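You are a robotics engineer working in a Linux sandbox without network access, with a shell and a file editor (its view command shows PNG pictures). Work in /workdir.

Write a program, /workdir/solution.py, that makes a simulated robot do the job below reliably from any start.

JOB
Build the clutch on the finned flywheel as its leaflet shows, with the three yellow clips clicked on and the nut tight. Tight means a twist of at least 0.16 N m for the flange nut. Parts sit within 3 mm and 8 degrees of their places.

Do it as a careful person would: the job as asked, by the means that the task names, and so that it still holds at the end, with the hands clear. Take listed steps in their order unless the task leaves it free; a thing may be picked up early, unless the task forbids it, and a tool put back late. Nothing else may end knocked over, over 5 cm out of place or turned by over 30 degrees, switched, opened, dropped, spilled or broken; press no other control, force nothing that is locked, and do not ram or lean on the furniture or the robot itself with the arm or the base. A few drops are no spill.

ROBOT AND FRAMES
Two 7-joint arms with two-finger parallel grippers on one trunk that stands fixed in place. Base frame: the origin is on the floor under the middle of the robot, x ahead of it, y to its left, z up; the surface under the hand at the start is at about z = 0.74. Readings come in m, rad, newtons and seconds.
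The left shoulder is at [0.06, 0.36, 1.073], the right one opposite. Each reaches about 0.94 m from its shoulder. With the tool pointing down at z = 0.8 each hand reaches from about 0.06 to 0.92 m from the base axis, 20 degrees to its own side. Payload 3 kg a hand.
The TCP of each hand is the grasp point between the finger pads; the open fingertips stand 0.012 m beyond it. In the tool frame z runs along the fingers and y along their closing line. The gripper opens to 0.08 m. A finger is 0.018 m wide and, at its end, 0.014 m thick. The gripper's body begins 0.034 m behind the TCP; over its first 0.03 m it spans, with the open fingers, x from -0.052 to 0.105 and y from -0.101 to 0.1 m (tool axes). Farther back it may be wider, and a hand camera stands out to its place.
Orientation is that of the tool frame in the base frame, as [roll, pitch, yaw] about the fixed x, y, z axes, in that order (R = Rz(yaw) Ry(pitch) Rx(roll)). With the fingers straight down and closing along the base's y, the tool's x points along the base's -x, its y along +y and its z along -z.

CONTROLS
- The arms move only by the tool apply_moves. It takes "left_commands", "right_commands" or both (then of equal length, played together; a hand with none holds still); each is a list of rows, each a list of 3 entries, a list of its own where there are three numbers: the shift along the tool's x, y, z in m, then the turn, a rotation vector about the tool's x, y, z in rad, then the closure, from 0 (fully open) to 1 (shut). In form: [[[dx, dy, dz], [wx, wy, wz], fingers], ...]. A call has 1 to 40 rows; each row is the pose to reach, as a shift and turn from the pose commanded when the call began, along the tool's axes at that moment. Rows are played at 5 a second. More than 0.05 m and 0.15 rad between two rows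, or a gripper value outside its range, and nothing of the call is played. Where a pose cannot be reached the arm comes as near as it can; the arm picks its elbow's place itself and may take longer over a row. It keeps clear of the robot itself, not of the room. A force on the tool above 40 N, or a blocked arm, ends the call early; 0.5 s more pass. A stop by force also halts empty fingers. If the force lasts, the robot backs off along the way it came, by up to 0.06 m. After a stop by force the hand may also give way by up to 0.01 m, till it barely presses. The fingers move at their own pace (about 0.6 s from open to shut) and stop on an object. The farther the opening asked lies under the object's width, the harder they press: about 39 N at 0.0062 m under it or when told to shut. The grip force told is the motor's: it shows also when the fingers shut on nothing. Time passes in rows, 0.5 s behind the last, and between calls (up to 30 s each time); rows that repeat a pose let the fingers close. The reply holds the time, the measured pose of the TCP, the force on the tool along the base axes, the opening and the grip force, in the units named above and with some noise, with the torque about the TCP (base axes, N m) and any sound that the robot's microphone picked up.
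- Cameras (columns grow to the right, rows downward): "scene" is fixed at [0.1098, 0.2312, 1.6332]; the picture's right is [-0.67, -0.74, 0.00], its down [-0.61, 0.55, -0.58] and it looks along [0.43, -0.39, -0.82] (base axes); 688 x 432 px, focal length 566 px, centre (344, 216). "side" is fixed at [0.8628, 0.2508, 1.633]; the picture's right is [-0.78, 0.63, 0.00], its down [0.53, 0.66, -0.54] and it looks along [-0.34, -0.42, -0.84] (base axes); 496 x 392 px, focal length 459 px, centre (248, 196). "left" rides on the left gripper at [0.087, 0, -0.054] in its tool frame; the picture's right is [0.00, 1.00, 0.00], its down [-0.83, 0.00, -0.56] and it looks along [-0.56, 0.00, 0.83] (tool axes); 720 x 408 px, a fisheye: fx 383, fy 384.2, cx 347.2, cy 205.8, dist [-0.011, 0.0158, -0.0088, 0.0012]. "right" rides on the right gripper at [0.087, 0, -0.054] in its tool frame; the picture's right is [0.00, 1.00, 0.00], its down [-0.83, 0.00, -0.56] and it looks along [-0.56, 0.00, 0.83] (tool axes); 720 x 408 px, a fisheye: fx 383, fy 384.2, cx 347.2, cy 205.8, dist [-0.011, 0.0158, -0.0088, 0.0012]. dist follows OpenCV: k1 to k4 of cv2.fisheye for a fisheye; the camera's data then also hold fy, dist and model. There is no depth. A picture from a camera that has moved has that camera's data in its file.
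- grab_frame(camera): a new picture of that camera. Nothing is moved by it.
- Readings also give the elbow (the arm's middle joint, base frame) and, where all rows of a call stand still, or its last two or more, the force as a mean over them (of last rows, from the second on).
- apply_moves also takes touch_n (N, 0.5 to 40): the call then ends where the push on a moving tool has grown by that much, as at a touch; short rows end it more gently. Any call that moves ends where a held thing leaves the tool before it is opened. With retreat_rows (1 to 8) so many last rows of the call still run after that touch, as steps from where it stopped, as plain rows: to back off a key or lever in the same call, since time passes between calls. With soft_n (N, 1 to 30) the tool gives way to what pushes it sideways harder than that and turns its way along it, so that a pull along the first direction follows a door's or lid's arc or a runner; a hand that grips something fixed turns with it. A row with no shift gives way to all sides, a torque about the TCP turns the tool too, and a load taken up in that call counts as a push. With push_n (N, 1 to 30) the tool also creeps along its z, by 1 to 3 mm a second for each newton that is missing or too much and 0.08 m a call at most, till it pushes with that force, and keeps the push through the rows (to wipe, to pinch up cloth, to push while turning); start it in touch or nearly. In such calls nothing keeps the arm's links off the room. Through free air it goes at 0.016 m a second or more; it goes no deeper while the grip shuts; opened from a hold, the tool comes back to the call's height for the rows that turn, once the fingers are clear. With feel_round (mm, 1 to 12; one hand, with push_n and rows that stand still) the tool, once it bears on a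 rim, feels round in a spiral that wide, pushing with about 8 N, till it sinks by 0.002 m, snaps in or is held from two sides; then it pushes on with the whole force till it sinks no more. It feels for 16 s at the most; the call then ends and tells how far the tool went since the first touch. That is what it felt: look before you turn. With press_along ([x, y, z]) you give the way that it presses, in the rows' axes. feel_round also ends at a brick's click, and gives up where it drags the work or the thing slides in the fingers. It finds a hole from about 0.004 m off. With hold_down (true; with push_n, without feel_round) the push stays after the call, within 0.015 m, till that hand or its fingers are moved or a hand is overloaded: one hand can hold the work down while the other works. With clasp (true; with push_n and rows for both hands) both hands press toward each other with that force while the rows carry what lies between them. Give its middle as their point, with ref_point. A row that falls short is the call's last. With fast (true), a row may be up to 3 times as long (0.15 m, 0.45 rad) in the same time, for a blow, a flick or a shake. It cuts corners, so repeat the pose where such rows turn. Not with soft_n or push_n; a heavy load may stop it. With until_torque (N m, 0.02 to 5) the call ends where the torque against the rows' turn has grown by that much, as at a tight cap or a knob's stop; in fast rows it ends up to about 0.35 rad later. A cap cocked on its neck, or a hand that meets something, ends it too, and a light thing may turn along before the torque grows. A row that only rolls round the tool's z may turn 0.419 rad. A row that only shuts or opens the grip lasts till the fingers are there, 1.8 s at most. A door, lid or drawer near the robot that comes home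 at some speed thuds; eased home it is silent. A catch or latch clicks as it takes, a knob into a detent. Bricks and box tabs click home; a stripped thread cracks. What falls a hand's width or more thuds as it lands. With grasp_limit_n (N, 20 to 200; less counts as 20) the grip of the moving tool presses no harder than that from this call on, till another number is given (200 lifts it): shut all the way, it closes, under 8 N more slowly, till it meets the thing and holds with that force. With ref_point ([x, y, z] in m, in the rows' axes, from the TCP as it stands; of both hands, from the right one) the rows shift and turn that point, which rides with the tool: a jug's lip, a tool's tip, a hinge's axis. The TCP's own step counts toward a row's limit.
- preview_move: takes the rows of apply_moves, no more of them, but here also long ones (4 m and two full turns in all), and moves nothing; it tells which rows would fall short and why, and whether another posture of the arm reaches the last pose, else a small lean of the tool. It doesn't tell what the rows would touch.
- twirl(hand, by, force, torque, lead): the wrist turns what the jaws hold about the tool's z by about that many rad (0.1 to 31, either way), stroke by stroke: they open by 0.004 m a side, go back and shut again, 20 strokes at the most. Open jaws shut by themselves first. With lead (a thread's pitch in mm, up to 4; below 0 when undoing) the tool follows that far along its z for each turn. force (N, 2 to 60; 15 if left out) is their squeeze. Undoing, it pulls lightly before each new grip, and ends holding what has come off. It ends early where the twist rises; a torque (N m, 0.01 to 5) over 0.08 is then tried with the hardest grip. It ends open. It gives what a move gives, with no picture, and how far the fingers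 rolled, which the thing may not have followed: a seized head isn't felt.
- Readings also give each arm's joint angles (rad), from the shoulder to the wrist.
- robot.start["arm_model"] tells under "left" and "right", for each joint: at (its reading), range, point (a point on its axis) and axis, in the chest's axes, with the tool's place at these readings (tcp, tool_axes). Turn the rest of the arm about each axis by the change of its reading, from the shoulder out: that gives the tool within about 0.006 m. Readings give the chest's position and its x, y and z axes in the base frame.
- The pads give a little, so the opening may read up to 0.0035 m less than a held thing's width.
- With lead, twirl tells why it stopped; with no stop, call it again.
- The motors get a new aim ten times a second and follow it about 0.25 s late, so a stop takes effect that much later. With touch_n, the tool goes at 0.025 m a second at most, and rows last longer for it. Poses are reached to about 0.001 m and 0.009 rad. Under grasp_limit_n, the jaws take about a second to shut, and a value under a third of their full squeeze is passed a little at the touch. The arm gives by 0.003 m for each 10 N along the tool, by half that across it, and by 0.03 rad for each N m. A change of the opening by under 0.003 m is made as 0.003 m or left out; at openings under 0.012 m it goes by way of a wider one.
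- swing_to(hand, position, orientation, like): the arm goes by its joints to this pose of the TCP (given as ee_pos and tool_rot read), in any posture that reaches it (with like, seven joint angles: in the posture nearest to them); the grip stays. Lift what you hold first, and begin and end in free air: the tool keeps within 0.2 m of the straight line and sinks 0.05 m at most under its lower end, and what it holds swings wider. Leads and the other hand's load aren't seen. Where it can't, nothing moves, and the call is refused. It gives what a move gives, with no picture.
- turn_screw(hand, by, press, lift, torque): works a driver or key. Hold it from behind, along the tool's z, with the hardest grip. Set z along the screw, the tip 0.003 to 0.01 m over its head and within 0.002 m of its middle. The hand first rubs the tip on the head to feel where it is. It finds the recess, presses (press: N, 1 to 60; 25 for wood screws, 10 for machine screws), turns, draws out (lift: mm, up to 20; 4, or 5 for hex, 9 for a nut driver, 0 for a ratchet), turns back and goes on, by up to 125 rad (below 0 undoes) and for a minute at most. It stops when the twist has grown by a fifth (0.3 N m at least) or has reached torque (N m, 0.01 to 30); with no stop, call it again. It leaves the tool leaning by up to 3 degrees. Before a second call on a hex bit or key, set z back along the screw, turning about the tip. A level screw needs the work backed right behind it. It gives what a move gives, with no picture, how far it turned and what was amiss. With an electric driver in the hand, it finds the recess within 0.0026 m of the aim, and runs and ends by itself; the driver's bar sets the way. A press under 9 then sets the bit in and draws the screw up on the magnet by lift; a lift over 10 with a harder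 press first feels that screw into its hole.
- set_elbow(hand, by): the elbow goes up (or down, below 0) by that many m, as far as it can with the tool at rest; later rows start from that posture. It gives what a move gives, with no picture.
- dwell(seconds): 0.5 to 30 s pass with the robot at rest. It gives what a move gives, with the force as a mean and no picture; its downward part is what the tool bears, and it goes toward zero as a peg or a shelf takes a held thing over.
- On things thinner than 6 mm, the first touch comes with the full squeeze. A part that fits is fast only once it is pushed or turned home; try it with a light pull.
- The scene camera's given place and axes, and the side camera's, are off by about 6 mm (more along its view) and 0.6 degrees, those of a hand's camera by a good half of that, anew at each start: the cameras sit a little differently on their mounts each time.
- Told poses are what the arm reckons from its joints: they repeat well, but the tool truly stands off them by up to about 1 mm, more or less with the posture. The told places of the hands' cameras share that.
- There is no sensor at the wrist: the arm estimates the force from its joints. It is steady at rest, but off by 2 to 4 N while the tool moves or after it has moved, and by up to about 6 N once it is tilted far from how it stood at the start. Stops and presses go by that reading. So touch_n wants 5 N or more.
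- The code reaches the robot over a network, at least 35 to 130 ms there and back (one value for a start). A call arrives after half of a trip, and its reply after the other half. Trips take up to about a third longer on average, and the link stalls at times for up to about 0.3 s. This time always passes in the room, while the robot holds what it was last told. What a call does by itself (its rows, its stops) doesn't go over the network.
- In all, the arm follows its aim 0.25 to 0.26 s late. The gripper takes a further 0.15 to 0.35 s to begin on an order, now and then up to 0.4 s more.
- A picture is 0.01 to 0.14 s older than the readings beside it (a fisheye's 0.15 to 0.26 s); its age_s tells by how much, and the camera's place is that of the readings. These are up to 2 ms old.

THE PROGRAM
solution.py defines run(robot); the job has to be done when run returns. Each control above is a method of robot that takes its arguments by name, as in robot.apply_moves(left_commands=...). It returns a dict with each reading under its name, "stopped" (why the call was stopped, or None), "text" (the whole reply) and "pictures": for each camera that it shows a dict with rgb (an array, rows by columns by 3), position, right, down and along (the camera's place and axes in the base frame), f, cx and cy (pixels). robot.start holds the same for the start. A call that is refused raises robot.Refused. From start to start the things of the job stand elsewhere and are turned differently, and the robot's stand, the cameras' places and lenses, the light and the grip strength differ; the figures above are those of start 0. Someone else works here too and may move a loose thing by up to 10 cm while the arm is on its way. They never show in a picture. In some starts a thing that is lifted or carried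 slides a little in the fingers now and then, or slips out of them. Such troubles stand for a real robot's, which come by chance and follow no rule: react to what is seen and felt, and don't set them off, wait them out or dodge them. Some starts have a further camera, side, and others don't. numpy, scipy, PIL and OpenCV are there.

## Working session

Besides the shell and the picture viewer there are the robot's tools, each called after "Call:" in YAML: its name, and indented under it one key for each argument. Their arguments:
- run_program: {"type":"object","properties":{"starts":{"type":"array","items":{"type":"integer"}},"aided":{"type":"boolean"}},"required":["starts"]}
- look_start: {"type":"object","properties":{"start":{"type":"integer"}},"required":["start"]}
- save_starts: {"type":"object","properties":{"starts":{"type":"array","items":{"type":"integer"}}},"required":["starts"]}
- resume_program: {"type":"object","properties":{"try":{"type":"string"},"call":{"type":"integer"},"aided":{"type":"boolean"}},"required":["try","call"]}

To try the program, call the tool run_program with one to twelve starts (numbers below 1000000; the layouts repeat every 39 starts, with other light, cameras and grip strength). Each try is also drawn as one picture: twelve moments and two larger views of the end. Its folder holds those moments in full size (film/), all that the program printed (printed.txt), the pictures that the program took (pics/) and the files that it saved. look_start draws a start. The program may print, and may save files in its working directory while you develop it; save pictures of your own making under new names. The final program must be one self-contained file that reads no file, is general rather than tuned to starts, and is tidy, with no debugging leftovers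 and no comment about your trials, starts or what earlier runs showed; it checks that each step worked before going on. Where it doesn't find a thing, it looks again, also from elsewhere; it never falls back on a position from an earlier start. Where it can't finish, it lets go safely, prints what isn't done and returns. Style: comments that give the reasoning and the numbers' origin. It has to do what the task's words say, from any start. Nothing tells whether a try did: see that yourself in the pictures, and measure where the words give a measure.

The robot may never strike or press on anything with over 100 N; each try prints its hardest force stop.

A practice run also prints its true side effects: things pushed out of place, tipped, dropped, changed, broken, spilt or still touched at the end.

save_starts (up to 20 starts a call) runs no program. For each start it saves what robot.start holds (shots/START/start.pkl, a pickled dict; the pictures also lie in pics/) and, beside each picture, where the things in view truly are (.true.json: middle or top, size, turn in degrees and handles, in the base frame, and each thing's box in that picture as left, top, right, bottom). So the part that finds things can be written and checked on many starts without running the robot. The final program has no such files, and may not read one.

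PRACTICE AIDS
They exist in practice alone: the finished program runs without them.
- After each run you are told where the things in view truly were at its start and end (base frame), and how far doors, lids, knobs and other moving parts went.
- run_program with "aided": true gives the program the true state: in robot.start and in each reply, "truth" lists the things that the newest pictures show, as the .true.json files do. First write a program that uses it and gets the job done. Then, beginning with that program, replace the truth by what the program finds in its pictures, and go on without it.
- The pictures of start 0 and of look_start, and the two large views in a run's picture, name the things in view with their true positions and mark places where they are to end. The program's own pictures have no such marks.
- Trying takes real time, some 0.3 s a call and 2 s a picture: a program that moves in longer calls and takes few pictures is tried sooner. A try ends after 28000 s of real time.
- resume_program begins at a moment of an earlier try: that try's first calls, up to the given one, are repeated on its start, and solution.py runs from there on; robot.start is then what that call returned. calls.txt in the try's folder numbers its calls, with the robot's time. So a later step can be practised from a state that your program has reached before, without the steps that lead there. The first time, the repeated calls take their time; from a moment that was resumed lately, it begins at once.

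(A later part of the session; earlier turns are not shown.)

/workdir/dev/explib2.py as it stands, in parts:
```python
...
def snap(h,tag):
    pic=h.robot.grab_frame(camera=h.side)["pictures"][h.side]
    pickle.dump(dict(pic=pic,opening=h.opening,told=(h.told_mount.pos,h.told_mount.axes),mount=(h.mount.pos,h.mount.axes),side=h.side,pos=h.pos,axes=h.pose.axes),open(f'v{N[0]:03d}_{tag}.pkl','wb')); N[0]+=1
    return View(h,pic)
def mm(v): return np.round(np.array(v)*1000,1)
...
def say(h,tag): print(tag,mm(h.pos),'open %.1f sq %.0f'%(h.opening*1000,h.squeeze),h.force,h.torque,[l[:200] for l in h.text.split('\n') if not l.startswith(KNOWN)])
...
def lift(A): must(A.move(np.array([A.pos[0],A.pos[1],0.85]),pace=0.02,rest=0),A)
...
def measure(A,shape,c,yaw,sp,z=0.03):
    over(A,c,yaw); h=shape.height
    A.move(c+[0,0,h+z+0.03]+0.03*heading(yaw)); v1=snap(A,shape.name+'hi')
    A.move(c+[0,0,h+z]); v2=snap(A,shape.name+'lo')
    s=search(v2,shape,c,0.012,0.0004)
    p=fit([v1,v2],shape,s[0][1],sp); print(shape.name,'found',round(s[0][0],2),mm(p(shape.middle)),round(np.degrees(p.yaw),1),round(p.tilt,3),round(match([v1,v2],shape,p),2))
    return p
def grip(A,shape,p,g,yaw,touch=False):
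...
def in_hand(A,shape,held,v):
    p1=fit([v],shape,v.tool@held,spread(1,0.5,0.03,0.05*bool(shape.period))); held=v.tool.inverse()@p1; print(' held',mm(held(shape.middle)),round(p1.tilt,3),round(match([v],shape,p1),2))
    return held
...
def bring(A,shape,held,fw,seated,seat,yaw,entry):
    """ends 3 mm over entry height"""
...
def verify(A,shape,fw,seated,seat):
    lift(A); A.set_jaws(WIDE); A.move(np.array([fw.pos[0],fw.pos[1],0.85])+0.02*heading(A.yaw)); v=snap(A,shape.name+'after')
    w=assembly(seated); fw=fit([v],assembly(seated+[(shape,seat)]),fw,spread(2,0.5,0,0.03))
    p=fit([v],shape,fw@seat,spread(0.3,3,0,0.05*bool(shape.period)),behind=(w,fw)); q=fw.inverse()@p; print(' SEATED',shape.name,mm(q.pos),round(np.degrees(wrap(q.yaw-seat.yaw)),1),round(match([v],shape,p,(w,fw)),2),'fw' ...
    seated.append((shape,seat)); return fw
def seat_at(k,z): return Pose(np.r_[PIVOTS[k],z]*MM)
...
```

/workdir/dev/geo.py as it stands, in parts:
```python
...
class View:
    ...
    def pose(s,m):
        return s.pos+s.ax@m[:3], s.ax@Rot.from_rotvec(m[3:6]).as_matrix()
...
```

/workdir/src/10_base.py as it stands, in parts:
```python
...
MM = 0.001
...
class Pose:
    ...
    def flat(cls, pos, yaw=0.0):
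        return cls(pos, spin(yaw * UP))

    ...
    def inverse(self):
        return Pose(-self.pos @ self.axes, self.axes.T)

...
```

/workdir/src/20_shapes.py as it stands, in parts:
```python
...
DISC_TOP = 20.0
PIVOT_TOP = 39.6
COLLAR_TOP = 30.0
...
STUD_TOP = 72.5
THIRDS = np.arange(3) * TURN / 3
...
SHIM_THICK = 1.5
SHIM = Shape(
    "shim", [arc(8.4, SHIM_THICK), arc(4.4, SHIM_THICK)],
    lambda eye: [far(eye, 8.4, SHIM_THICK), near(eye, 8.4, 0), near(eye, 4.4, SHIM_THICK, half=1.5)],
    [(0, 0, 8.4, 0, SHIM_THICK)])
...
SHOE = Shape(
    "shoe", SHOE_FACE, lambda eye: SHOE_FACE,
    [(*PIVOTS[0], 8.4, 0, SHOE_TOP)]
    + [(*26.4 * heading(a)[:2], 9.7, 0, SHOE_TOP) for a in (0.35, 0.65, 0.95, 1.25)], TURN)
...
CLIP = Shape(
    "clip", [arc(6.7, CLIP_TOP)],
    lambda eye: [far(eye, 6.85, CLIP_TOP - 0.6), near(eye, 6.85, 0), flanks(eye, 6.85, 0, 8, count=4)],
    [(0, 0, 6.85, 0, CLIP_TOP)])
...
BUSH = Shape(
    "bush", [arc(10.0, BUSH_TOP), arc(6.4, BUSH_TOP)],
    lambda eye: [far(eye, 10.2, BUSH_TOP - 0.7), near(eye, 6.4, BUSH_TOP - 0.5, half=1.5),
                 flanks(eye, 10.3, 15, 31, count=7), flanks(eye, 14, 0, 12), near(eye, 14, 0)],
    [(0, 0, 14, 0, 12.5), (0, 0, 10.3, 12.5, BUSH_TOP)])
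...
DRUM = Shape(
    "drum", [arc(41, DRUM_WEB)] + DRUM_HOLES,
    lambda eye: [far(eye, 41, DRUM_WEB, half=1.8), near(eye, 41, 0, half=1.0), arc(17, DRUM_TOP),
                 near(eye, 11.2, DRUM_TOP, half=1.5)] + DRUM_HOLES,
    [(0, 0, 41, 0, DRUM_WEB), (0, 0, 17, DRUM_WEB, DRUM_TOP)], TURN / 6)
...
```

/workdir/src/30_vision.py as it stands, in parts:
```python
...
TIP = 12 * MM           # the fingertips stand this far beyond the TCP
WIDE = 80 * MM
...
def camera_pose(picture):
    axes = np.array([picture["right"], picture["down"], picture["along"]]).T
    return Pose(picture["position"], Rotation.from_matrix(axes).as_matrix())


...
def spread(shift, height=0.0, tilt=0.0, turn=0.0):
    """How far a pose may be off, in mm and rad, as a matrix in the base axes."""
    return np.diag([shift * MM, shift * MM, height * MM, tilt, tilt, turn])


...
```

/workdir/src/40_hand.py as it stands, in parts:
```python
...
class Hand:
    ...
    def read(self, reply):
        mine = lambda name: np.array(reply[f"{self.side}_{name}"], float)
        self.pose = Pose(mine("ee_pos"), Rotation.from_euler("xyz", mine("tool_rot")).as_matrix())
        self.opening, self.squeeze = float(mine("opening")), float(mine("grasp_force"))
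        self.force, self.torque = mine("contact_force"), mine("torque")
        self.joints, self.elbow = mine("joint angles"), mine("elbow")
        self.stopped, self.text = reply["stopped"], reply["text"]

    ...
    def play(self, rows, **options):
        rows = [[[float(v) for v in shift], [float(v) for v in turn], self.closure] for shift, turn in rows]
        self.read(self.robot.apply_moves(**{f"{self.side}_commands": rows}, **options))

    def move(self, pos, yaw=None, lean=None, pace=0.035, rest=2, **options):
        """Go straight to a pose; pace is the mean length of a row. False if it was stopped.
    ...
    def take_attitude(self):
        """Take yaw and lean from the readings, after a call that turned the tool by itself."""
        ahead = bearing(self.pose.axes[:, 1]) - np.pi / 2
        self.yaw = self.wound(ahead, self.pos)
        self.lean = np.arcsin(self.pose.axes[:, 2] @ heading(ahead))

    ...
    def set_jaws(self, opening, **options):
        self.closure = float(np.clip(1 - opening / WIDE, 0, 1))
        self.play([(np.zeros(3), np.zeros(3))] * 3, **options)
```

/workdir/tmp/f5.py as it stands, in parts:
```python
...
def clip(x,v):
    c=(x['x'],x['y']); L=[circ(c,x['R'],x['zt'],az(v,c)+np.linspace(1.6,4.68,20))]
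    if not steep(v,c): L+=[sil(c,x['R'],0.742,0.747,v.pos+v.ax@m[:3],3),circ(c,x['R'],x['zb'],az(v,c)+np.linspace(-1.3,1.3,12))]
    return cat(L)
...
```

```bash
cd /workdir; cat dev/explib2.py dev/exp4.py dev/load.py dev/build.sh dev/draw.py; head -c 9000 runs/007_start0/printed.txt
```

```text
import pickle
N=[0]
def snap(h,tag):
    pic=h.robot.grab_frame(camera=h.side)["pictures"][h.side]
    pickle.dump(dict(pic=pic,opening=h.opening,told=(h.told_mount.pos,h.told_mount.axes),mount=(h.mount.pos,h.mount.axes),side=h.side,pos=h.pos,axes=h.pose.axes),open(f'v{N[0]:03d}_{tag}.pkl','wb')); N[0]+=1
    return View(h,pic)
def mm(v): return np.round(np.array(v)*1000,1)
KNOWN=('t:','left_','right_','chest','left joints','right joints','stops so far','truth')
def say(h,tag): print(tag,mm(h.pos),'open %.1f sq %.0f'%(h.opening*1000,h.squeeze),h.force,h.torque,[l[:200] for l in h.text.split('\n') if not l.startswith(KNOWN)])
def must(ok,h):
    if not ok: say(h,'ABORT'); raise SystemExit
def exact(h,pos,n=2):
    for i in range(n):
        e=pos-h.pos
        if np.linalg.norm(e[:2])<0.0004: break
        h.move(h.pos+0.7*e,rest=1)
T=0.74
def lift(A): must(A.move(np.array([A.pos[0],A.pos[1],0.85]),pace=0.02,rest=0),A)
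def over(A,p,yaw): must(A.move(np.array([p[0],p[1],0.85]),A.wound(yaw,p),0.0,rest=0),A)
def measure(A,shape,c,yaw,sp,z=0.03):
    over(A,c,yaw); h=shape.height
    A.move(c+[0,0,h+z+0.03]+0.03*heading(yaw)); v1=snap(A,shape.name+'hi')
    A.move(c+[0,0,h+z]); v2=snap(A,shape.name+'lo')
    s=search(v2,shape,c,0.012,0.0004)
    p=fit([v1,v2],shape,s[0][1],sp); print(shape.name,'found',round(s[0][0],2),mm(p(shape.middle)),round(np.degrees(p.yaw),1),round(p.tilt,3),round(match([v1,v2],shape,p),2))
    return p
def grip(A,shape,p,g,yaw,touch=False):
    A.move(g+[0,0,0.012],A.wound(yaw,g)); exact(A,g+[0,0,0.012])
    if touch:
        A.move(g+[0,0,0.002],pace=0.003,rest=0,touch_n=6)
        A.move(g-[0,0,0.004],pace=0.0006,touch_n=5); say(A,'touch')
    else: must(A.move(g,pace=0.004,touch_n=8),A)
    A.set_jaws(0.0); say(A,'closed'); v=snap(A,shape.name+'grip')
    p0=fit([v],shape,p,spread(1.5,0.5,0.01,0.05*bool(shape.period))); held=v.tool.inverse()@p0; print(' at grip',mm(held(shape.middle)),round(match([v],shape,p0),2),'moved',mm(p0.pos-p.pos))
    must(A.move(A.pos+[0,0,0.03],pace=0.008,touch_n=15),A); say(A,'lifted')
    return in_hand(A,shape,held,snap(A,shape.name+'held'))
def in_hand(A,shape,held,v):
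    p1=fit([v],shape,v.tool@held,spread(1,0.5,0.03,0.05*bool(shape.period))); held=v.tool.inverse()@p1; print(' held',mm(held(shape.middle)),round(p1.tilt,3),round(match([v],shape,p1),2))
    return held
def refit(A,shape,held,fw,seated,v):
    for c in corners(shape,v.tool@held): v.cover(c)
    w=assembly(seated); f=fit([v],w,fw,spread(2,0.5,0,0.03)); print(' fw',mm(f.pos),round(np.degrees(f.yaw),1),round(match([v],w,f),2)); return f
def bring(A,shape,held,fw,seated,seat,yaw,entry):
    """ends 3 mm over entry height"""
    lift(A); tgt=fw@seat; yaw=A.wound(yaw,tgt.pos)
    g=tgt.pos-tool_axes(yaw)@held.pos
    over(A,g,yaw)
    A.move(np.array([g[0],g[1],max(0.85,g[2]+entry*MM-seat.pos[2]+0.01)])+0.03*heading(yaw)); v=snap(A,shape.name+'over'); held=in_hand(A,shape,held,v); fw=refit(A,shape,held,fw,seated,v)
    tgt=fw@seat
    if shape is SHOE: yaw+=wrap(tgt.yaw-(Pose(A.pos,tool_axes(yaw))@held).yaw)
    g=tgt.pos-tool_axes(yaw)@held.pos
    top=g+[0,0,entry*MM-seat.pos[2]+0.003]
    A.move(np.array([g[0],g[1],A.pos[2]]),yaw,rest=0); must(A.move(top,pace=0.01,touch_n=8),A); exact(A,top); print(' err',mm(A.pos-top)); snap(A,shape.name+'entry')
    return fw,g
def verify(A,shape,fw,seated,seat):
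    lift(A); A.set_jaws(WIDE); A.move(np.array([fw.pos[0],fw.pos[1],0.85])+0.02*heading(A.yaw)); v=snap(A,shape.name+'after')
    w=assembly(seated); fw=fit([v],assembly(seated+[(shape,seat)]),fw,spread(2,0.5,0,0.03))
    p=fit([v],shape,fw@seat,spread(0.3,3,0,0.05*bool(shape.period)),behind=(w,fw)); q=fw.inverse()@p; print(' SEATED',shape.name,mm(q.pos),round(np.degrees(wrap(q.yaw-seat.yaw)),1),round(match([v],shape,p,(w,fw)),2),'fw',mm(fw.pos),round(np.degrees(fw.yaw),1))
    seated.append((shape,seat)); return fw
def seat_at(k,z): return Pose(np.r_[PIVOTS[k],z]*MM)
def begin(robot):
    np.set_printoptions(suppress=True,linewidth=200)
    L=Hand(robot,'left'); A=Hand(robot,'right')
    return L,A
def run(robot):
  try:
    L,A=begin(robot)
    L.move(np.array([0.42,0.42,1.08]))
    fw=Pose.flat((0.431,-0.136,T),np.radians(-10))
    A.move(np.array([0.45,-0.14,0.9]))
    vs=[]
    for yaw,z in ((-0.9,0.84),(0,0.9),(0.5,0.84),(1.6,0.84),(2.6,0.86)):
        A.move(np.array([0.431,-0.136,z])+0.015*heading(yaw),yaw); vs.append(snap(A,'cal')); print('tool vs reading',mm(vs[-1].tool.pos-A.pos))
    find_pads(A,vs[0]); fw=calibrate(A,vs,FLYWHEEL,fw); print(A.mount.pos.tolist(),A.mount.axes.tolist(),A.told_mount.pos.tolist(),A.told_mount.axes.tolist(),fw.pos)
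    seated=[]
    for k,(c,yaw,mode,off) in enumerate((((0.595,0.086,0.755),0,'rib',0),((0.594,0.010,0.746),-np.pi/2+2*np.pi*0,'flat',-0.001),((0.591,0.052,0.750),-np.pi/2,'tilt',-0.004))):
        c=np.array(c); A.set_jaws(0.024)
        p=measure(A,SHIM,c,yaw,spread(3,3,0.3))
        g=p.pos+off*heading(yaw)+[0,0,TIP-(0.002 if mode!='flat' else 0)]
        held=grip(A,SHIM,p,g,yaw,mode=='flat')
        if mode=='tilt':
            lift(A); spot=np.array([0.53,0.0,0.0])+[0,-0.02,T+TIP+0.006]; over(A,spot,yaw); A.move(spot,pace=0.01,touch_n=6); say(A,'set down'); snap(A,'tiltdown'); A.set_jaws(0.024); say(A,'open'); lift(A)
            p=measure(A,SHIM,spot*[1,1,0]+[0,0,T],yaw,spread(3,3,0.3)); held=grip(A,SHIM,p,p.pos+[0,0,TIP],yaw,True)
        seat=seat_at(k,DISC_TOP); a=fw.yaw+THIRDS[k]
        fw,g=bring(A,SHIM,held,fw,seated,seat,a+np.pi if k!=1 else a+np.pi-0.3,PIVOT_TOP)
        A.move(np.array([g[0],g[1],T+0.033+TIP]),pace=0.002,touch_n=5); say(A,'on pin'); snap(A,'shimon')
        A.set_jaws(0.024); say(A,'released')
        fw=verify(A,SHIM,fw,seated,seat)
    for k,c in enumerate(((0.563,-0.233),(0.666,-0.113),(0.465,0.036))):
        c=np.array([*c,T]); A.set_jaws(WIDE)
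        p=measure(A,SHOE,c,0,spread(3,1,0,0.1))
        ends=np.array([[*PIVOTS[0],0],[2.9,36.0,0]])*MM; d=ends[1]-ends[0]; d/=np.linalg.norm(d); n=np.array([d[1],-d[0],0])
        mid=(ends[0]-0.0084*d+ends[1])/2+0.003*n; rel=bearing(n)
        seat=Pose.flat((0,0,(DISC_TOP+SHIM_THICK)*MM),THIRDS[k])
        best=max((0,np.pi),key=lambda f:-max(abs(A.wound(q.yaw+rel+f,q.pos)-1.2) for q in(p,fw@seat)))
        yaw=p.yaw+rel+best; A.set_jaws(0.058); over(A,p(mid),yaw)
        A.move(p(mid)+[0,0,0.045]); v=snap(A,'shoeaim'); p2=fit([v],SHOE,p,spread(2,0.3,0,0.05)); print(' refit',mm(p2(mid)-p(mid)),round(match([v],SHOE,p2),2)); p=p2
        held=grip(A,SHOE,p,p(mid)+[0,0,TIP+0.0055],p.yaw+rel+best)
        fw,g=bring(A,SHOE,held,fw,seated,seat,(fw@seat).yaw+rel+best,PIVOT_TOP)
        A.move(np.array([g[0],g[1],T+0.0295+TIP]),pace=0.002,touch_n=6); say(A,'on pin'); snap(A,'shoeon')
        A.set_jaws(A.opening+0.006); say(A,'released')
        fw=verify(A,SHOE,fw,seated,seat)
  except SystemExit: pass
import pickle,glob,sys,os
for f in sorted(glob.glob('/workdir/src/[1-8]*.py'))+['/workdir/dev/draw.py']: exec(compile(open(f).read(),f,'exec'))
np.set_printoptions(suppress=True,linewidth=200,precision=4)
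class FakeHand:
    def __init__(s,d): s.told_mount=s.mount=Pose(*d['told']); s.opening=d['opening']; s.side=d['side']
def load_views(pattern,hands=None):
    hands={} if hands is None else hands; out=[]
    for f in sorted(glob.glob(pattern)):
        d=pickle.load(open(f,'rb')); h=hands.setdefault(d['side'],FakeHand(d)); h.opening=d['opening']
        if 'mount' in d and not hasattr(h,'own'): h.mount=Pose(*d['mount'])
        v=View(h,d['pic']); v.name=os.path.basename(f)[:-4]; v.d=d; out.append(v)
    return out
def start_view(s,side):
    d=pickle.load(open(f'/workdir/shots/{s}/start.pkl','rb')); pic=d['pictures'][side]
    tool=Pose(d[side+'_ee_pos'],Rotation.from_euler('xyz',d[side+'_tool_rot']).as_matrix()); m=tool.inverse()@camera_pose(pic)
    return View(FakeHand(dict(told=(m.pos,m.axes),opening=d[side+'_opening'],side=side)),pic)
#!/bin/bash
# build.sh extra.py ... : core + extras -> solution.py
cd /workdir; cat src/[1-8]*.py "$@" > solution.py; python3 -m py_compile solution.py
def dev_draw(view,items,centre=None,half=110,sc=3,tag=''):
    rgb=np.clip(np.exp(view.image)-12,0,255)
    im=(255*(rgb[:,:,::-1]/255.)**0.7).astype(np.uint8)
    if centre is None: x0=y0=0; W,H=im.shape[1]*sc,im.shape[0]*sc
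    else:
        u=view.project(np.array([centre]))[0]; x0,y0=int(u[0]-half),int(u[1]-half); W=H=2*half*sc
    im=cv2.warpAffine(im,np.array([[sc,0,-x0*sc],[0,sc,-y0*sc]],float),(int(W),int(H)),flags=cv2.INTER_CUBIC)
    for it in items:
        e=it if isinstance(it,np.ndarray) else visible_edges(view,*it)
        if not len(e): continue
        g=view.misses(e,2)[0]
        for q,gg in zip(view.project(e[:,:3]),g):
            cv2.circle(im,(int(round((q[0]-x0)*sc*16)),int(round((q[1]-y0)*sc*16))),16,(0,255,0) if abs(gg)<1 else (0,0,255),-1,cv2.LINE_AA,4)
    cv2.putText(im,tag,(3,14),0,0.5,(0,255,255),1)
    return im
def dev_sheet(path,ims,cols):
    ims=list(ims)
    while len(ims)%cols: ims.append(np.zeros_like(ims[0]))
    cv2.imwrite(path,np.vstack([np.hstack(ims[i:i+cols]) for i in range(0,len(ims),cols)]))
tool vs reading [ 0.2 -0.7  0.6]
tool vs reading [ 0.5 -0.3  0.5]
tool vs reading [0.3 0.3 0.4]
tool vs reading [-0.2  0.5  0.3]
tool vs reading [-0.5  0.1  0.3]
[0.08924676175052813, 0.003331787269193021, -0.053822301411500816] [[-0.0033869668137444632, -0.8285226049318272, -0.5599453737399588], [0.9999842156078148, -0.005316411762258917, 0.0018177736925061214], [-0.004482966766065308, -0.5599303786034059, 0.8285275337163038]] [0.08669987060296724, -0.00030343208774613606, -0.053800189278448096] [[0.00043537593421573564, -0.8280908347683723, -0.5605937743325521], [0.9999997532860339, 0.0006695577216602955, -0.00021241546250606869], [0.0005512491879834019, -0.560593543545658, 0.8280909219761167]] [ 0.43090092 -0.13611424  0.74044627]
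shim found 0.94 [595.5  85.8 754.2] -0.0 0.001 0.83
closed [595.3  85.7 764.5] open 15.8 sq 39 [0.4 1.2 0.3] [-0.1   0.13  0.06] []
 at grip [-0.3 -0.  10.6] 0.93 moved [ 0.5 -0.1  0.1]
lifted [595.3  86.3 794.3] open 15.8 sq 39 [ 0.2  0.4 -1.1] [-0.03 -0.01  0.08] []
 held [-0.4 -0.1 10.7] 0.006 0.96
 held [-0.4 -0.1 10.7] 0.004 1.0
 fw [ 430.4 -135.6  740.1] -10.4 0.78
 err [0.3 0.6 0.1]
on pin [ 455.7 -140.8  784.9] open 15.8 sq 39 [0.5 1.3 0.4] [-0.16  0.1   0.  ] []
released [ 455.7 -140.8  784.8] open 23.8 sq 0 [0.6 1.3 0.4] [-0.16  0.12 -0.01] []
 SEATED shim [25.4 -0.  20.6] 0.0 1.0 fw [ 430.7 -135.8  740.5] -10.2
shim found 0.81 [593.9  10.8 746.5] 0.0 0.009 0.95
touch [593.8  11.7 758.4] open 23.8 sq 0 [0.4 0.8 0.6] [-0.01  0.12  0.06] ["stopped in row 8 (right hand): the force on the tool changed by as much as was asked; the commanded pose now lies on the row's line, as far along as the tool got"]
closed [593.8  11.7 758.4] open 15.8 sq 39 [ 0.3  0.5 -0.2] [0.03 0.1  0.08] []
 at grip [-0.4  0.  12.8] 1.0 moved [-0.1 -0.1 -0.1]
lifted [593.   12.2 788. ] open 15.8 sq 39 [-0.2  0.3  0.1] [0.03 0.15 0.01] []
 held [-0.5 -0.  12.8] 0.013 0.93
 held [-0.5 -0.  12.9] 0.024 0.97
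 fw [ 430.6 -135.9  740.4] -10.3 0.81
 err [ 0.5 -0.1  0.3]
on pin [ 421.9 -111.5  789.5] open 14.8 sq 39 [ 0.7  0.5 -0.3] [-0.01  0.07 -0.01] ["stopped in row 5 (right hand): the force on the tool changed by as much as was asked; the commanded pose now lies on the row's line, as far along as the tool got"]
released [ 421.9 -111.6  789.6] open 23.8 sq 0 [ 0.7  0.3 -0.2] [ 0.    0.07 -0.01] []
 SEATED shim [-12.4  21.9  21. ] 0.0 0.91 fw [ 430.7 -135.9  740.4] -10.1
shim found 0.66 [591.1  51.  747.7] 0.0 0.074 0.5
closed [592.1  54.6 758.5] open 15.5 sq 39 [1.1 0.4 3.2] [0.03 0.01 0.07] []
 at grip [-2.3 -0.3 11.4] 0.67 moved [ 0.2  0.5 -0.2]
lifted [591.3  54.9 787.4] open 15.5 sq 39 [0.8 0.8 0.2] [-0.06  0.13  0.07] []
 held [-2.5 -0.1 11.4] 0.072 0.5
set down [530.9 -19.9 757.6] open 15.5 sq 39 [1.1 0.5 0.2] [0.02 0.17 0.14] []
open [530.9 -19.9 757.7] open 23.8 sq 0 [1.1 0.5 0.2] [0.03 0.15 0.13] []
shim found 0.91 [531.3 -24.2 740.1] -0.0 0.007 0.86
touch [531.1 -24.1 752.3] open 23.8 sq 0 [0.3 0.3 0.7] [-0.14  0.13  0.1 ] ["stopped in row 7 (right hand): the force on the tool changed by as much as was asked; the commanded pose now lies on the row's line, as far along as the tool got"]
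closed [531.1 -24.  752.4] open 15.8 sq 39 [0.  0.5 0.6] [-0.15  0.09  0.1 ] []
 at grip [ 0.6 -0.1 13. ] 1.0 moved [-0.5 -0.2 -0.1]
lifted [530.9 -24.8 781.7] open 15.8 sq 39 [-0.8  1.7  0.8] [-0.03 -0.04 -0.14] []
 held [ 0.5 -0.  13. ] 0.007 0.9
 held [ 0.4 -0.  13.1] 0.016 1.0
 fw [ 430.8 -136.   740.1] -10.3 0.87
 err [-0.2 -0.  -0.6]
on pin [ 414.5 -155.3  784.5] open 15.8 sq 39 [-0.6 -0.2  1.3] [ 0.01 -0.01 -0.04] []
released [ 414.6 -155.2  784.7] open 23.8 sq 0 [-0.8 -0.4  0.6] [ 0.06 -0.06 -0.07] []
 SEATED shim [-12.9 -21.7  19.8] 0.0 0.91 fw [ 430.9 -135.8  740.4] -10.4
shoe found 0.92 [ 562.7 -234.1  740.1] -167.4 0.0 0.81
 refit [-0.2 -0.6  0.1] 0.96
closed [ 563.  -236.5  757.4] open 50.8 sq 39 [ 0.  -0.6  0.1] [ 0.26 -0.01  0.02] []
 at grip [-0.7  1.4 17.5] 0.87 moved [ 0.4 -0.2  0.1]
lifted [ 562.8 -236.3  787.5] open 50.8 sq 38 [ 0.1  0.1 -2.5] [ 0.11  0.06 -0.01] []
 held [-1.1  1.4 17.7] 0.016 0.92
 held [-1.3  1.4 17.8] 0.032 0.86
 fw [ 430.5 -135.9  740.5] -10.3 0.86
 err [ 0.2 -0.   0.4]
on pin [ 452.6 -123.4  781.8] open 50.8 sq 39 [ 0.9  0.9 -1.9] [-0.09  0.22  0.08] []
released [ 452.7 -123.4  781.9] open 56.5 sq 0 [ 1.   0.9 -1.3] [-0.08  0.21  0.07] []
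 SEATED shoe [ 0.2  0.  22. ] 0.2 0.9 fw [ 430.1 -136.2  740.5] -10.5
shoe found 0.91 [ 667.6 -112.   738.9] 9.9 0.0 0.88
 refit [-0.1  0.6  0.3] 0.96
closed [ 666.7 -109.4  756.5] open 50.8 sq 39 [-0.1  1.5  0.9] [-0.08  0.05 -0.02] []
 at grip [ 1.5 -1.7 17.6] 0.94 moved [-0.4  0.1 -0.1]
lifted [ 667.2 -109.   786.3] open 50.8 sq 40 [ 0.1  0.5 -1.9] [-0.06  0.1  -0.1 ] []
 held [ 1.5 -1.6 17.6] 0.006 0.93
 held [ 1.6 -1.6 17.5] 0.004 0.92
 fw [ 430.  -135.8  739.7] -10.6 0.84
 err [-0.1 -0.5 -0.1]
on pin [ 408.4 -122.4  781.7] open 50.8 sq 39 [ 0.6  0.9 -0.4] [-0.01  0.17  0.1 ] []
released [ 408.3 -122.4  781.7] open 56.5 sq 0 [-0.1  0.8  0.6] [-0.02  0.06  0.08] []
 SEATED shoe [ 0.1  0.2 21.5] -0.4 0.96 fw [ 429.8 -135.6  740.1] -10.9
shoe found 0.87 [466.5  35.6 739.2] -29.2 0.0 0.96
 refit [-0.9  0.1  0.6] 0.81
closed [466.5  36.8 757.2] open 50.8 sq 39 [-0.3 -0.6 -0.2] [ 0.14 -0.02  0.08] []
 at grip [ 0.2  1.3 17.9] 0.78 moved [ 0.4 -0.3  0.4]
lifted [466.3  37.4 787.2] open 50.8 sq 40 [ 1.5 -1.5 -1.3] [ 0.19  0.26 -0.03] []
 held [ 0.   1.3 18. ] 0.016 0.84
 held [-0.1  1.4 18. ] 0.02 0.91
 fw [ 430.3 -136.1  740.3] -10.8 0.82
 err [-0.6  0.2 -0. ]
on pin [ 429.8 -160.5  781.2] open 50.8 sq 39 [ 1.1 -0.6 -1.1] [0.15 0.18 0.17] []
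released [ 429.8 -160.5  781.3] open 56.5 sq 0 [ 0.9 -0.6 -0.4] [0.16 0.17 0.17] []
 SEATED shoe [-0.1 -0.1 21.9] 0.0 0.9 fw [ 429.8 -136.3  740.6] -11.2
```

View /workdir/start0/pics/000_scene.png

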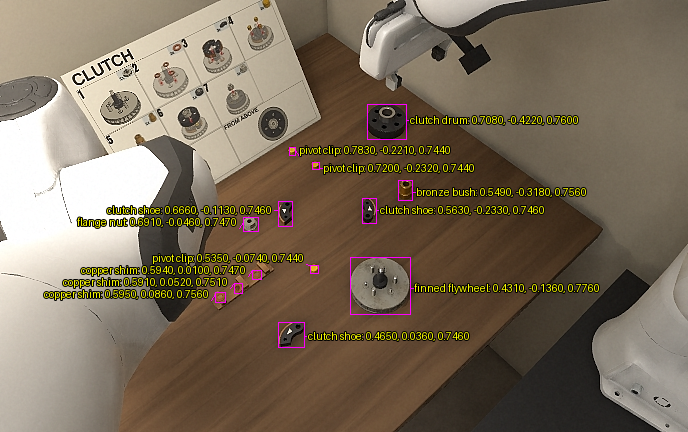

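```bash
cd /workdir; ls runs/007_start0 runs/007_start0/film | head -120; tail -5 runs/007_start0/calls.txt; ls shots/0 shots/0/pics; cat shots/0/pics/*scene.true.json | head -c 5000
```

```text
runs/007_start0:
calls.txt
film
film.png
pics
printed.txt
solution.py
v000_cal.pkl
v001_cal.pkl
v002_cal.pkl
v003_cal.pkl
v004_cal.pkl
v005_shimhi.pkl
v006_shimlo.pkl
v007_shimgrip.pkl
v008_shimheld.pkl
v009_shimover.pkl
v010_shimentry.pkl
v011_shimon.pkl
v012_shimafter.pkl
v013_shimhi.pkl
v014_shimlo.pkl
v015_shimgrip.pkl
v016_shimheld.pkl
v017_shimover.pkl
v018_shimentry.pkl
v019_shimon.pkl
v020_shimafter.pkl
v021_shimhi.pkl
v022_shimlo.pkl
v023_shimgrip.pkl
v024_shimheld.pkl
v025_tiltdown.pkl
v026_shimhi.pkl
v027_shimlo.pkl
v028_shimgrip.pkl
v029_shimheld.pkl
v030_shimover.pkl
v031_shimentry.pkl
v032_shimon.pkl
v033_shimafter.pkl
v034_shoehi.pkl
v035_shoelo.pkl
v036_shoeaim.pkl
v037_shoegrip.pkl
v038_shoeheld.pkl
v039_shoeover.pkl
v040_shoeentry.pkl
v041_shoeon.pkl
v042_shoeafter.pkl
v043_shoehi.pkl
v044_shoelo.pkl
v045_shoeaim.pkl
v046_shoegrip.pkl
v047_shoeheld.pkl
v048_shoeover.pkl
v049_shoeentry.pkl
v050_shoeon.pkl
v051_shoeafter.pkl
v052_shoehi.pkl
v053_shoelo.pkl
v054_shoeaim.pkl
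v055_shoegrip.pkl
v056_shoeheld.pkl
v057_shoeover.pkl
v058_shoeentry.pkl
v059_shoeon.pkl
v060_shoeafter.pkl

runs/007_start0/film:
00_0s.png
01_16s.png
02_38s.png
03_57s.png
04_78s.png
05_101s.png
06_120s.png
07_151s.png
08_177s.png
09_213s.png
10_266s.png
11_299s.png
214 294.5 s apply_moves
215 295.9 s apply_moves
216 297.4 s apply_moves
217 298.8 s apply_moves
218 298.9 s grab_frame
shots/0:
pics
start.pkl

shots/0/pics:
000_left.json
000_left.png
000_left.true.json
000_right.json
000_right.png
000_right.true.json
000_scene.json
000_scene.png
000_scene.true.json
000_side.json
000_side.png
000_side.true.json
{"time_s": 0.0, "things": [{"name": "finned flywheel", "centre": [0.431, -0.136, 0.776], "size": [0.102, 0.102, 0.073], "yaw": -100.0, "tilt": 0, "foot_top_z": [0.74, 0.813], "box": [350, 257, 410, 314]}, {"name": "copper shim", "centre": [0.595, 0.086, 0.756], "size": [0.017, 0.017, 0.002], "yaw": -90.0, "tilt": 0, "foot_top_z": [0.755, 0.757], "box": [215, 292, 225, 302]}, {"name": "clutch shoe", "centre": [0.563, -0.233, 0.746], "size": [0.035, 0.045, 0.012], "yaw": -167.0, "tilt": 0, "foot_top_z": [0.74, 0.752], "box": [362, 198, 376, 223]}, {"name": "copper shim", "centre": [0.591, 0.052, 0.751], "size": [0.017, 0.017, 0.002], "yaw": -98.0, "tilt": 35, "foot_top_z": [0.745, 0.758], "box": [234, 283, 242, 293]}, {"name": "clutch shoe", "centre": [0.666, -0.113, 0.746], "size": [0.035, 0.045, 0.012], "yaw": 10.0, "tilt": 0, "foot_top_z": [0.74, 0.752], "box": [278, 201, 292, 226]}, {"name": "copper shim", "centre": [0.594, 0.01, 0.747], "size": [0.017, 0.017, 0.002], "yaw": -93.0, "tilt": 0, "foot_top_z": [0.746, 0.748], "box": [252, 270, 261, 279]}, {"name": "clutch shoe", "centre": [0.465, 0.036, 0.746], "size": [0.035, 0.045, 0.012], "yaw": -29.0, "tilt": 0, "foot_top_z":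 [0.74, 0.752], "box": [278, 322, 304, 347]}, {"name": "bronze bush", "centre": [0.549, -0.318, 0.756], "size": [0.028, 0.028, 0.032], "yaw": -179.0, "tilt": 0, "foot_top_z": [0.74, 0.772], "box": [398, 180, 412, 200]}, {"name": "clutch drum", "centre": [0.708, -0.422, 0.76], "size": [0.083, 0.083, 0.039], "yaw": -175.0, "tilt": 0, "foot_top_z": [0.74, 0.779], "box": [367, 104, 406, 139]}, {"name": "pivot clip", "centre": [0.72, -0.232, 0.744], "size": [0.014, 0.014, 0.009], "yaw": 33.0, "tilt": 0, "foot_top_z": [0.74, 0.749], "box": [312, 162, 319, 169]}, {"name": "pivot clip", "centre": [0.783, -0.221, 0.744], "size": [0.014, 0.014, 0.009], "yaw": 154.0, "tilt": 0, "foot_top_z": [0.74, 0.749], "box": [289, 147, 295, 155]}, {"name": "pivot clip", "centre": [0.535, -0.074, 0.744], "size": [0.014, 0.014, 0.009], "yaw": 118.0, "tilt": 0, "foot_top_z": [0.74, 0.749], "box": [310, 265, 318, 273]}, {"name": "flange nut", "centre": [0.691, -0.046, 0.747], "size": [0.027, 0.027, 0.014], "yaw": 120.0, "tilt": 0, "foot_top_z": [0.74, 0.754], "box": [243, 217, 258, 231]}, {"name": "valve cap", "centre": [0.595, 0.281, 0.751], "size": [0.037, 0.037, 0.022], "yaw": -90.0, "tilt": 0, "foot_top_z": [0.74, 0.762]}, {"name": "valve cap", "centre": [0.595, 0.353, 0.751], "size": [0.037, 0.037, 0.022], "yaw": -90.0, "tilt": 0, "foot_top_z": [0.74, 0.762]}, {"name": "inlet strainer", "centre": [0.68, 0.32, 0.766], "size": [0.03, 0.03, 0.052], "yaw": -90.0, "tilt": 0, "foot_top_z": [0.74, 0.792]}]}
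```

```bash
cd /workdir; cat > dev/exp5.py <<'EOF'
class Shim:
    def __init__(s,r,start): s.r=r; s.start=start
    def __getattr__(s,k): return getattr(s.r,k)
def resume(robot):
    np.set_printoptions(suppress=True,linewidth=200)
    R=Shim(robot,pickle.load(open('/workdir/shots/0/start.pkl','rb')))
    L=Hand(R,'left'); A=Hand(R,'right'); rep=robot.dwell(seconds=0.5)
    for h in (L,A): h.read(rep); h.take_attitude(); h.closure=float(np.clip(1-h.opening/WIDE,0,1))
    told=Pose([0.08669987060296724, -0.00030343208774613606, -0.053800189278448096],np.array([[0.00043537593421573564, -0.8280908347683723, -0.5605937743325521], [0.9999997532860339, 0.0006695577216602955, -0.00021241546250606869], [0.0005512491879834019, -0.560593543545658, 0.8280909219761167]]))
    mount=Pose([0.08924676175052813, 0.003331787269193021, -0.053822301411500816],np.array([[-0.0033869668137444632, -0.8285226049318272, -0.5599453737399588], [0.9999842156078148, -0.005316411762258917, 0.0018177736925061214], [-0.004482966766065308, -0.5599303786034059, 0.8285275337163038]]))
    pic=robot.grab_frame(camera='right')['pictures']['right']; new=A.pose.inverse()@camera_pose(pic); print('told now',new.pos,{k:v for k,v in pic.items() if k!='rgb'})
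    A.told_mount=new; A.mount=new@told.inverse()@mount
    return L,A
def run(robot):
  try:
    L,A=resume(robot)
    fw=Pose.flat((0.4298,-0.1363,0.7403),np.radians(-11.2))
    seated=[(SHIM,seat_at(k,DISC_TOP)) for k in range(3)]+[(SHOE,Pose.flat((0,0,(DISC_TOP+SHIM_THICK)*MM),THIRDS[k])) for k in range(3)]
    for k,c in enumerate(((0.72,-0.232),(0.783,-0.221),(0.535,-0.074))):
        c=np.array([*c,T]); A.set_jaws(0.024); lift(A)
        p=measure(A,CLIP,c,0,spread(3,1))
        held=grip(A,CLIP,p,p.pos+[0,0,TIP+0.0025],0)
        seat=seat_at(k,33.8); a=fw.yaw+THIRDS[k]
        fw,g=bring(A,CLIP,held,fw,seated,seat,a+np.pi if k!=1 else a+np.pi-0.3,PIVOT_TOP)
        print('g',mm(g))
        A.move(g-[0,0,0.001],pace=0.001,touch_n=5); say(A,'on pin'); v=snap(A,'clipon'); in_hand(A,CLIP,held,v)
        if k==0:
            for f in (8,12,16,22):
                A.play([(np.zeros(3),np.zeros(3))]*6,push_n=f); say(A,'push %d'%f); v=snap(A,'clippush'); in_hand(A,CLIP,held,v)
        elif k==1:
            for i in range(3):
                A.move(A.pos-[0,0,0.01],pace=0.001,touch_n=12); say(A,'touch push'); v=snap(A,'clippush'); in_hand(A,CLIP,held,v)
                if A.force[2]>25: break
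        else:
            A.play([(np.zeros(3),np.zeros(3))]*12,push_n=28); say(A,'push 28'); v=snap(A,'clippush'); in_hand(A,CLIP,held,v)
        A.set_jaws(0.024); say(A,'released')
        fw=verify(A,CLIP,fw,seated,seat)
    c=np.array([0.549,-0.318,T]); A.set_jaws(0.04)
    p=measure(A,BUSH,c,0,spread(3,1))
    held=grip(A,BUSH,p,p.pos+[0,0,TIP+0.018],0)
    seat=Pose((0,0,COLLAR_TOP*MM))
    fw,g=bring(A,BUSH,held,fw,seated,seat,0,STUD_TOP); print('g',mm(g))
    A.move(g-[0,0,0.001],pace=0.003,touch_n=6); say(A,'on shaft'); v=snap(A,'bushon'); in_hand(A,BUSH,held,v)
    A.play([(np.zeros(3),np.zeros(3))]*8,push_n=12); say(A,'push 12')
    A.set_jaws(0.03); say(A,'released')
    fw=verify(A,BUSH,fw,seated,seat)
    c=np.array([0.708,-0.422,T]); A.set_jaws(0.05)
    p=measure(A,DRUM,c,0,spread(3,1,0,0.1))
    held=grip(A,DRUM,p,p.pos+[0,0,TIP+0.027],0)
    seat=Pose((0,0,22.0*MM))
    fw,g=bring(A,DRUM,held,fw,seated,seat,0,STUD_TOP); print('g',mm(g))
    A.move(g-[0,0,0.004],pace=0.003,touch_n=6); say(A,'on bush'); v=snap(A,'drumon'); in_hand(A,DRUM,held,v)
    A.play([(np.zeros(3),np.zeros(3))]*8,push_n=12); say(A,'push 12')
    A.set_jaws(0.05); say(A,'released')
    lift(A); snap(A,'drumafter')
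  except SystemExit: pass
EOF
dev/build.sh dev/explib2.py dev/exp5.py
```

```text
(no output)
```

Call:
resume_program:
  try: "007_start0"
  call: 217
  aided: true

```text
start 0: the program ran to its end; ended at 496 s after 159 calls; force stops 0; side effects: none; picture: runs/008_start0/film.png
truly, at the start (base frame, m): finned flywheel middle [0.431, -0.136, 0.776], turned -100.0 degrees; copper shim middle [0.595, 0.086, 0.756], turned -90.0 degrees; clutch shoe middle [0.563, -0.233, 0.746], turned -167.0 degrees; copper shim middle [0.591, 0.052, 0.751], turned -98.0 degrees; clutch shoe middle [0.666, -0.113, 0.746], turned 10.0 degrees; copper shim middle [0.594, 0.01, 0.747], turned -93.0 degrees; clutch shoe middle [0.465, 0.036, 0.746], turned -29.0 degrees; bronze bush middle [0.549, -0.318, 0.756], turned -179.0 degrees; clutch drum middle [0.708, -0.422, 0.76], turned -175.0 degrees; pivot clip middle [0.72, -0.232, 0.744], turned 33.0 degrees; pivot clip middle [0.783, -0.221, 0.744], turned 154.0 degrees; pivot clip middle [0.535, -0.074, 0.744], turned 118.0 degrees; flange nut middle [0.691, -0.046, 0.747], turned 120.0 degrees; valve cap middle [0.595, 0.281, 0.751], turned -90.0 degrees; valve cap middle [0.595, 0.353, 0.751], turned -90.0 degrees; inlet strainer middle [0.68, 0.32, 0.766], turned -90.0 degrees
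truly, at the end (base frame, m): finned flywheel middle [0.428, -0.135, 0.776], turned -99.0 degrees; copper shim middle [0.453, -0.139, 0.761], turned 82.0 degrees; clutch shoe middle [0.448, -0.124, 0.768], turned -9.0 degrees; copper shim middle [0.412, -0.155, 0.761], turned 46.0 degrees; clutch shoe middle [0.409, -0.123, 0.768], turned 110.0 degrees; copper shim middle [0.419, -0.112, 0.761], turned -105.0 degrees; clutch shoe middle [0.427, -0.158, 0.768], turned -131.0 degrees; bronze bush middle [0.428, -0.135, 0.786], turned -179.0 degrees; clutch drum middle [0.428, -0.135, 0.793], turned -175.0 degrees; pivot clip middle [0.453, -0.139, 0.778], turned -162.0 degrees; pivot clip middle [0.419, -0.111, 0.778], turned 71.0 degrees; pivot clip middle [0.412, -0.155, 0.778], turned 168.0 degrees; flange nut middle [0.691, -0.046, 0.747], turned 120.0 degrees; valve cap middle [0.595, 0.425, 0.751], turned -90.0 degrees; valve cap middle [0.595, 0.353, 0.751], turned -90.0 degrees; valve cap middle [0.595, 0.281, 0.751], turned -90.0 degrees
eld [-0.8  0.4 14.9] 0.001 0.53
 fw [ 430.  -135.7  740.5] -9.7 0.76
 err [-0.  -0.1  0.3]
g [ 413.6 -156.1  789.2]
on pin [ 414.3 -156.1  791.9] open 12.6 sq 39 [0.1 0.3 1.2] [0.06 0.07 0.11] ["stopped in row 9 (right hand): the force on the tool changed by as much as was asked; the commanded pose now lies on the row's line, as far along as the tool got"]
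 held [-0.7  0.4 14.9] 0.008 0.53
push 28 [ 413.9 -156.   788.3] open 12.6 sq 39 [-7.3 -3.9 27.2] [0.14 0.11 0.09] ['heard: snap']
 held [-0.8  0.5 14.9] 0.006 0.53
released [ 413.6 -156.3  788.3] open 23.4 sq 0 [-0.1  0.5  0.8] [ 0.09  0.05 -0.02] []
 SEATED clip [-12.8 -21.9  34.9] 0.0 1.0 fw [ 429.4 -136.7  740.7] -9.2
bush found 0.86 [ 549.2 -317.6  740.2] 0.0 0.0 0.81
closed [ 549.6 -318.1  770.2] open 20.9 sq 39 [ 0.6 -0.4  0.4] [0.23 0.03 0.18] []
 at grip [ 0.2  0.5 30.2] 1.0 moved [-0.4 -0.4 -0.1]
lifted [ 549.  -317.8  800.5] open 20.9 sq 39 [ 0.1  1.1 -0.7] [-0.1   0.15  0.01] []
 held [-0.1  0.5 30.4] 0.006 1.0
 held [-0.2  0.5 30.5] 0.004 1.0
 fw [ 429.5 -136.6  740.4] -9.3 0.77
 err [-0.   0.2  0.3]
g [ 429.3 -137.1  800.9]
on shaft [ 429.9 -136.7  800.4] open 20.9 sq 39 [ 1.  -1.7  0.2] [0.24 0.08 0.17] ["stopped in row 18 (right hand): the force on the tool changed by as much as was asked; the commanded pose now lies on the row's line, as far along as the tool got"]
 held [-0.1  0.6 30.3] 0.009 0.94
push 12 [ 430.1 -136.4  800.3] open 20.9 sq 39 [-1.8 -3.2 11.1] [0.18 0.08 0.16] []
released [ 430.  -136.4  800.3] open 29.5 sq 0 [ 0.3 -0.9 -0.1] [0.11 0.06 0.16] []
 SEATED bush [ 0.   0.2 30.5] 0.0 0.8 fw [ 429.4 -136.8  740.3] -9.3
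drum found 0.75 [ 708.2 -421.6  739.3] 4.5 0.0 0.65
closed [ 707.8 -421.5  777.7] open 33.5 sq 39 [0.5 0.1 0.9] [0.04 0.16 0.17] []
 at grip [-0.5  0.4 37.5] 0.75 moved [-0.2 -0.1  0.6]
lifted [ 707.8 -421.8  808. ] open 33.5 sq 39 [-0.3 -0.3 -2.5] [ 0.12  0.04 -0.07] []
 held [-0.5  0.3 37.5] 0.006 0.71
 held [-0.7  0.4 37.3] 0.005 0.74
 fw [ 427.8 -135.2  740.5] -9.4 0.83
 err [ 0.  -0.4 -0.3]
g [ 427.1 -135.6  799.8]
on bush [ 426.9 -135.1  810.5] open 33.5 sq 39 [ 0.9  0.1 -0.4] [0.01 0.12 0.14] ["stopped in row 16 (right hand): the force on the tool changed by as much as was asked; the commanded pose now lies on the row's line, as far along as the tool got"]
 held [-0.7  0.5 37.3] 0.01 0.71
push 12 [ 427.  -135.   810.4] open 33.5 sq 39 [-2.3 -1.8 10.5] [-0.03  0.16  0.12] []
released [ 426.9 -135.1  810.5] open 49.7 sq 0 [0.2 0.1 0.1] [0.02 0.06 0.12] []
```

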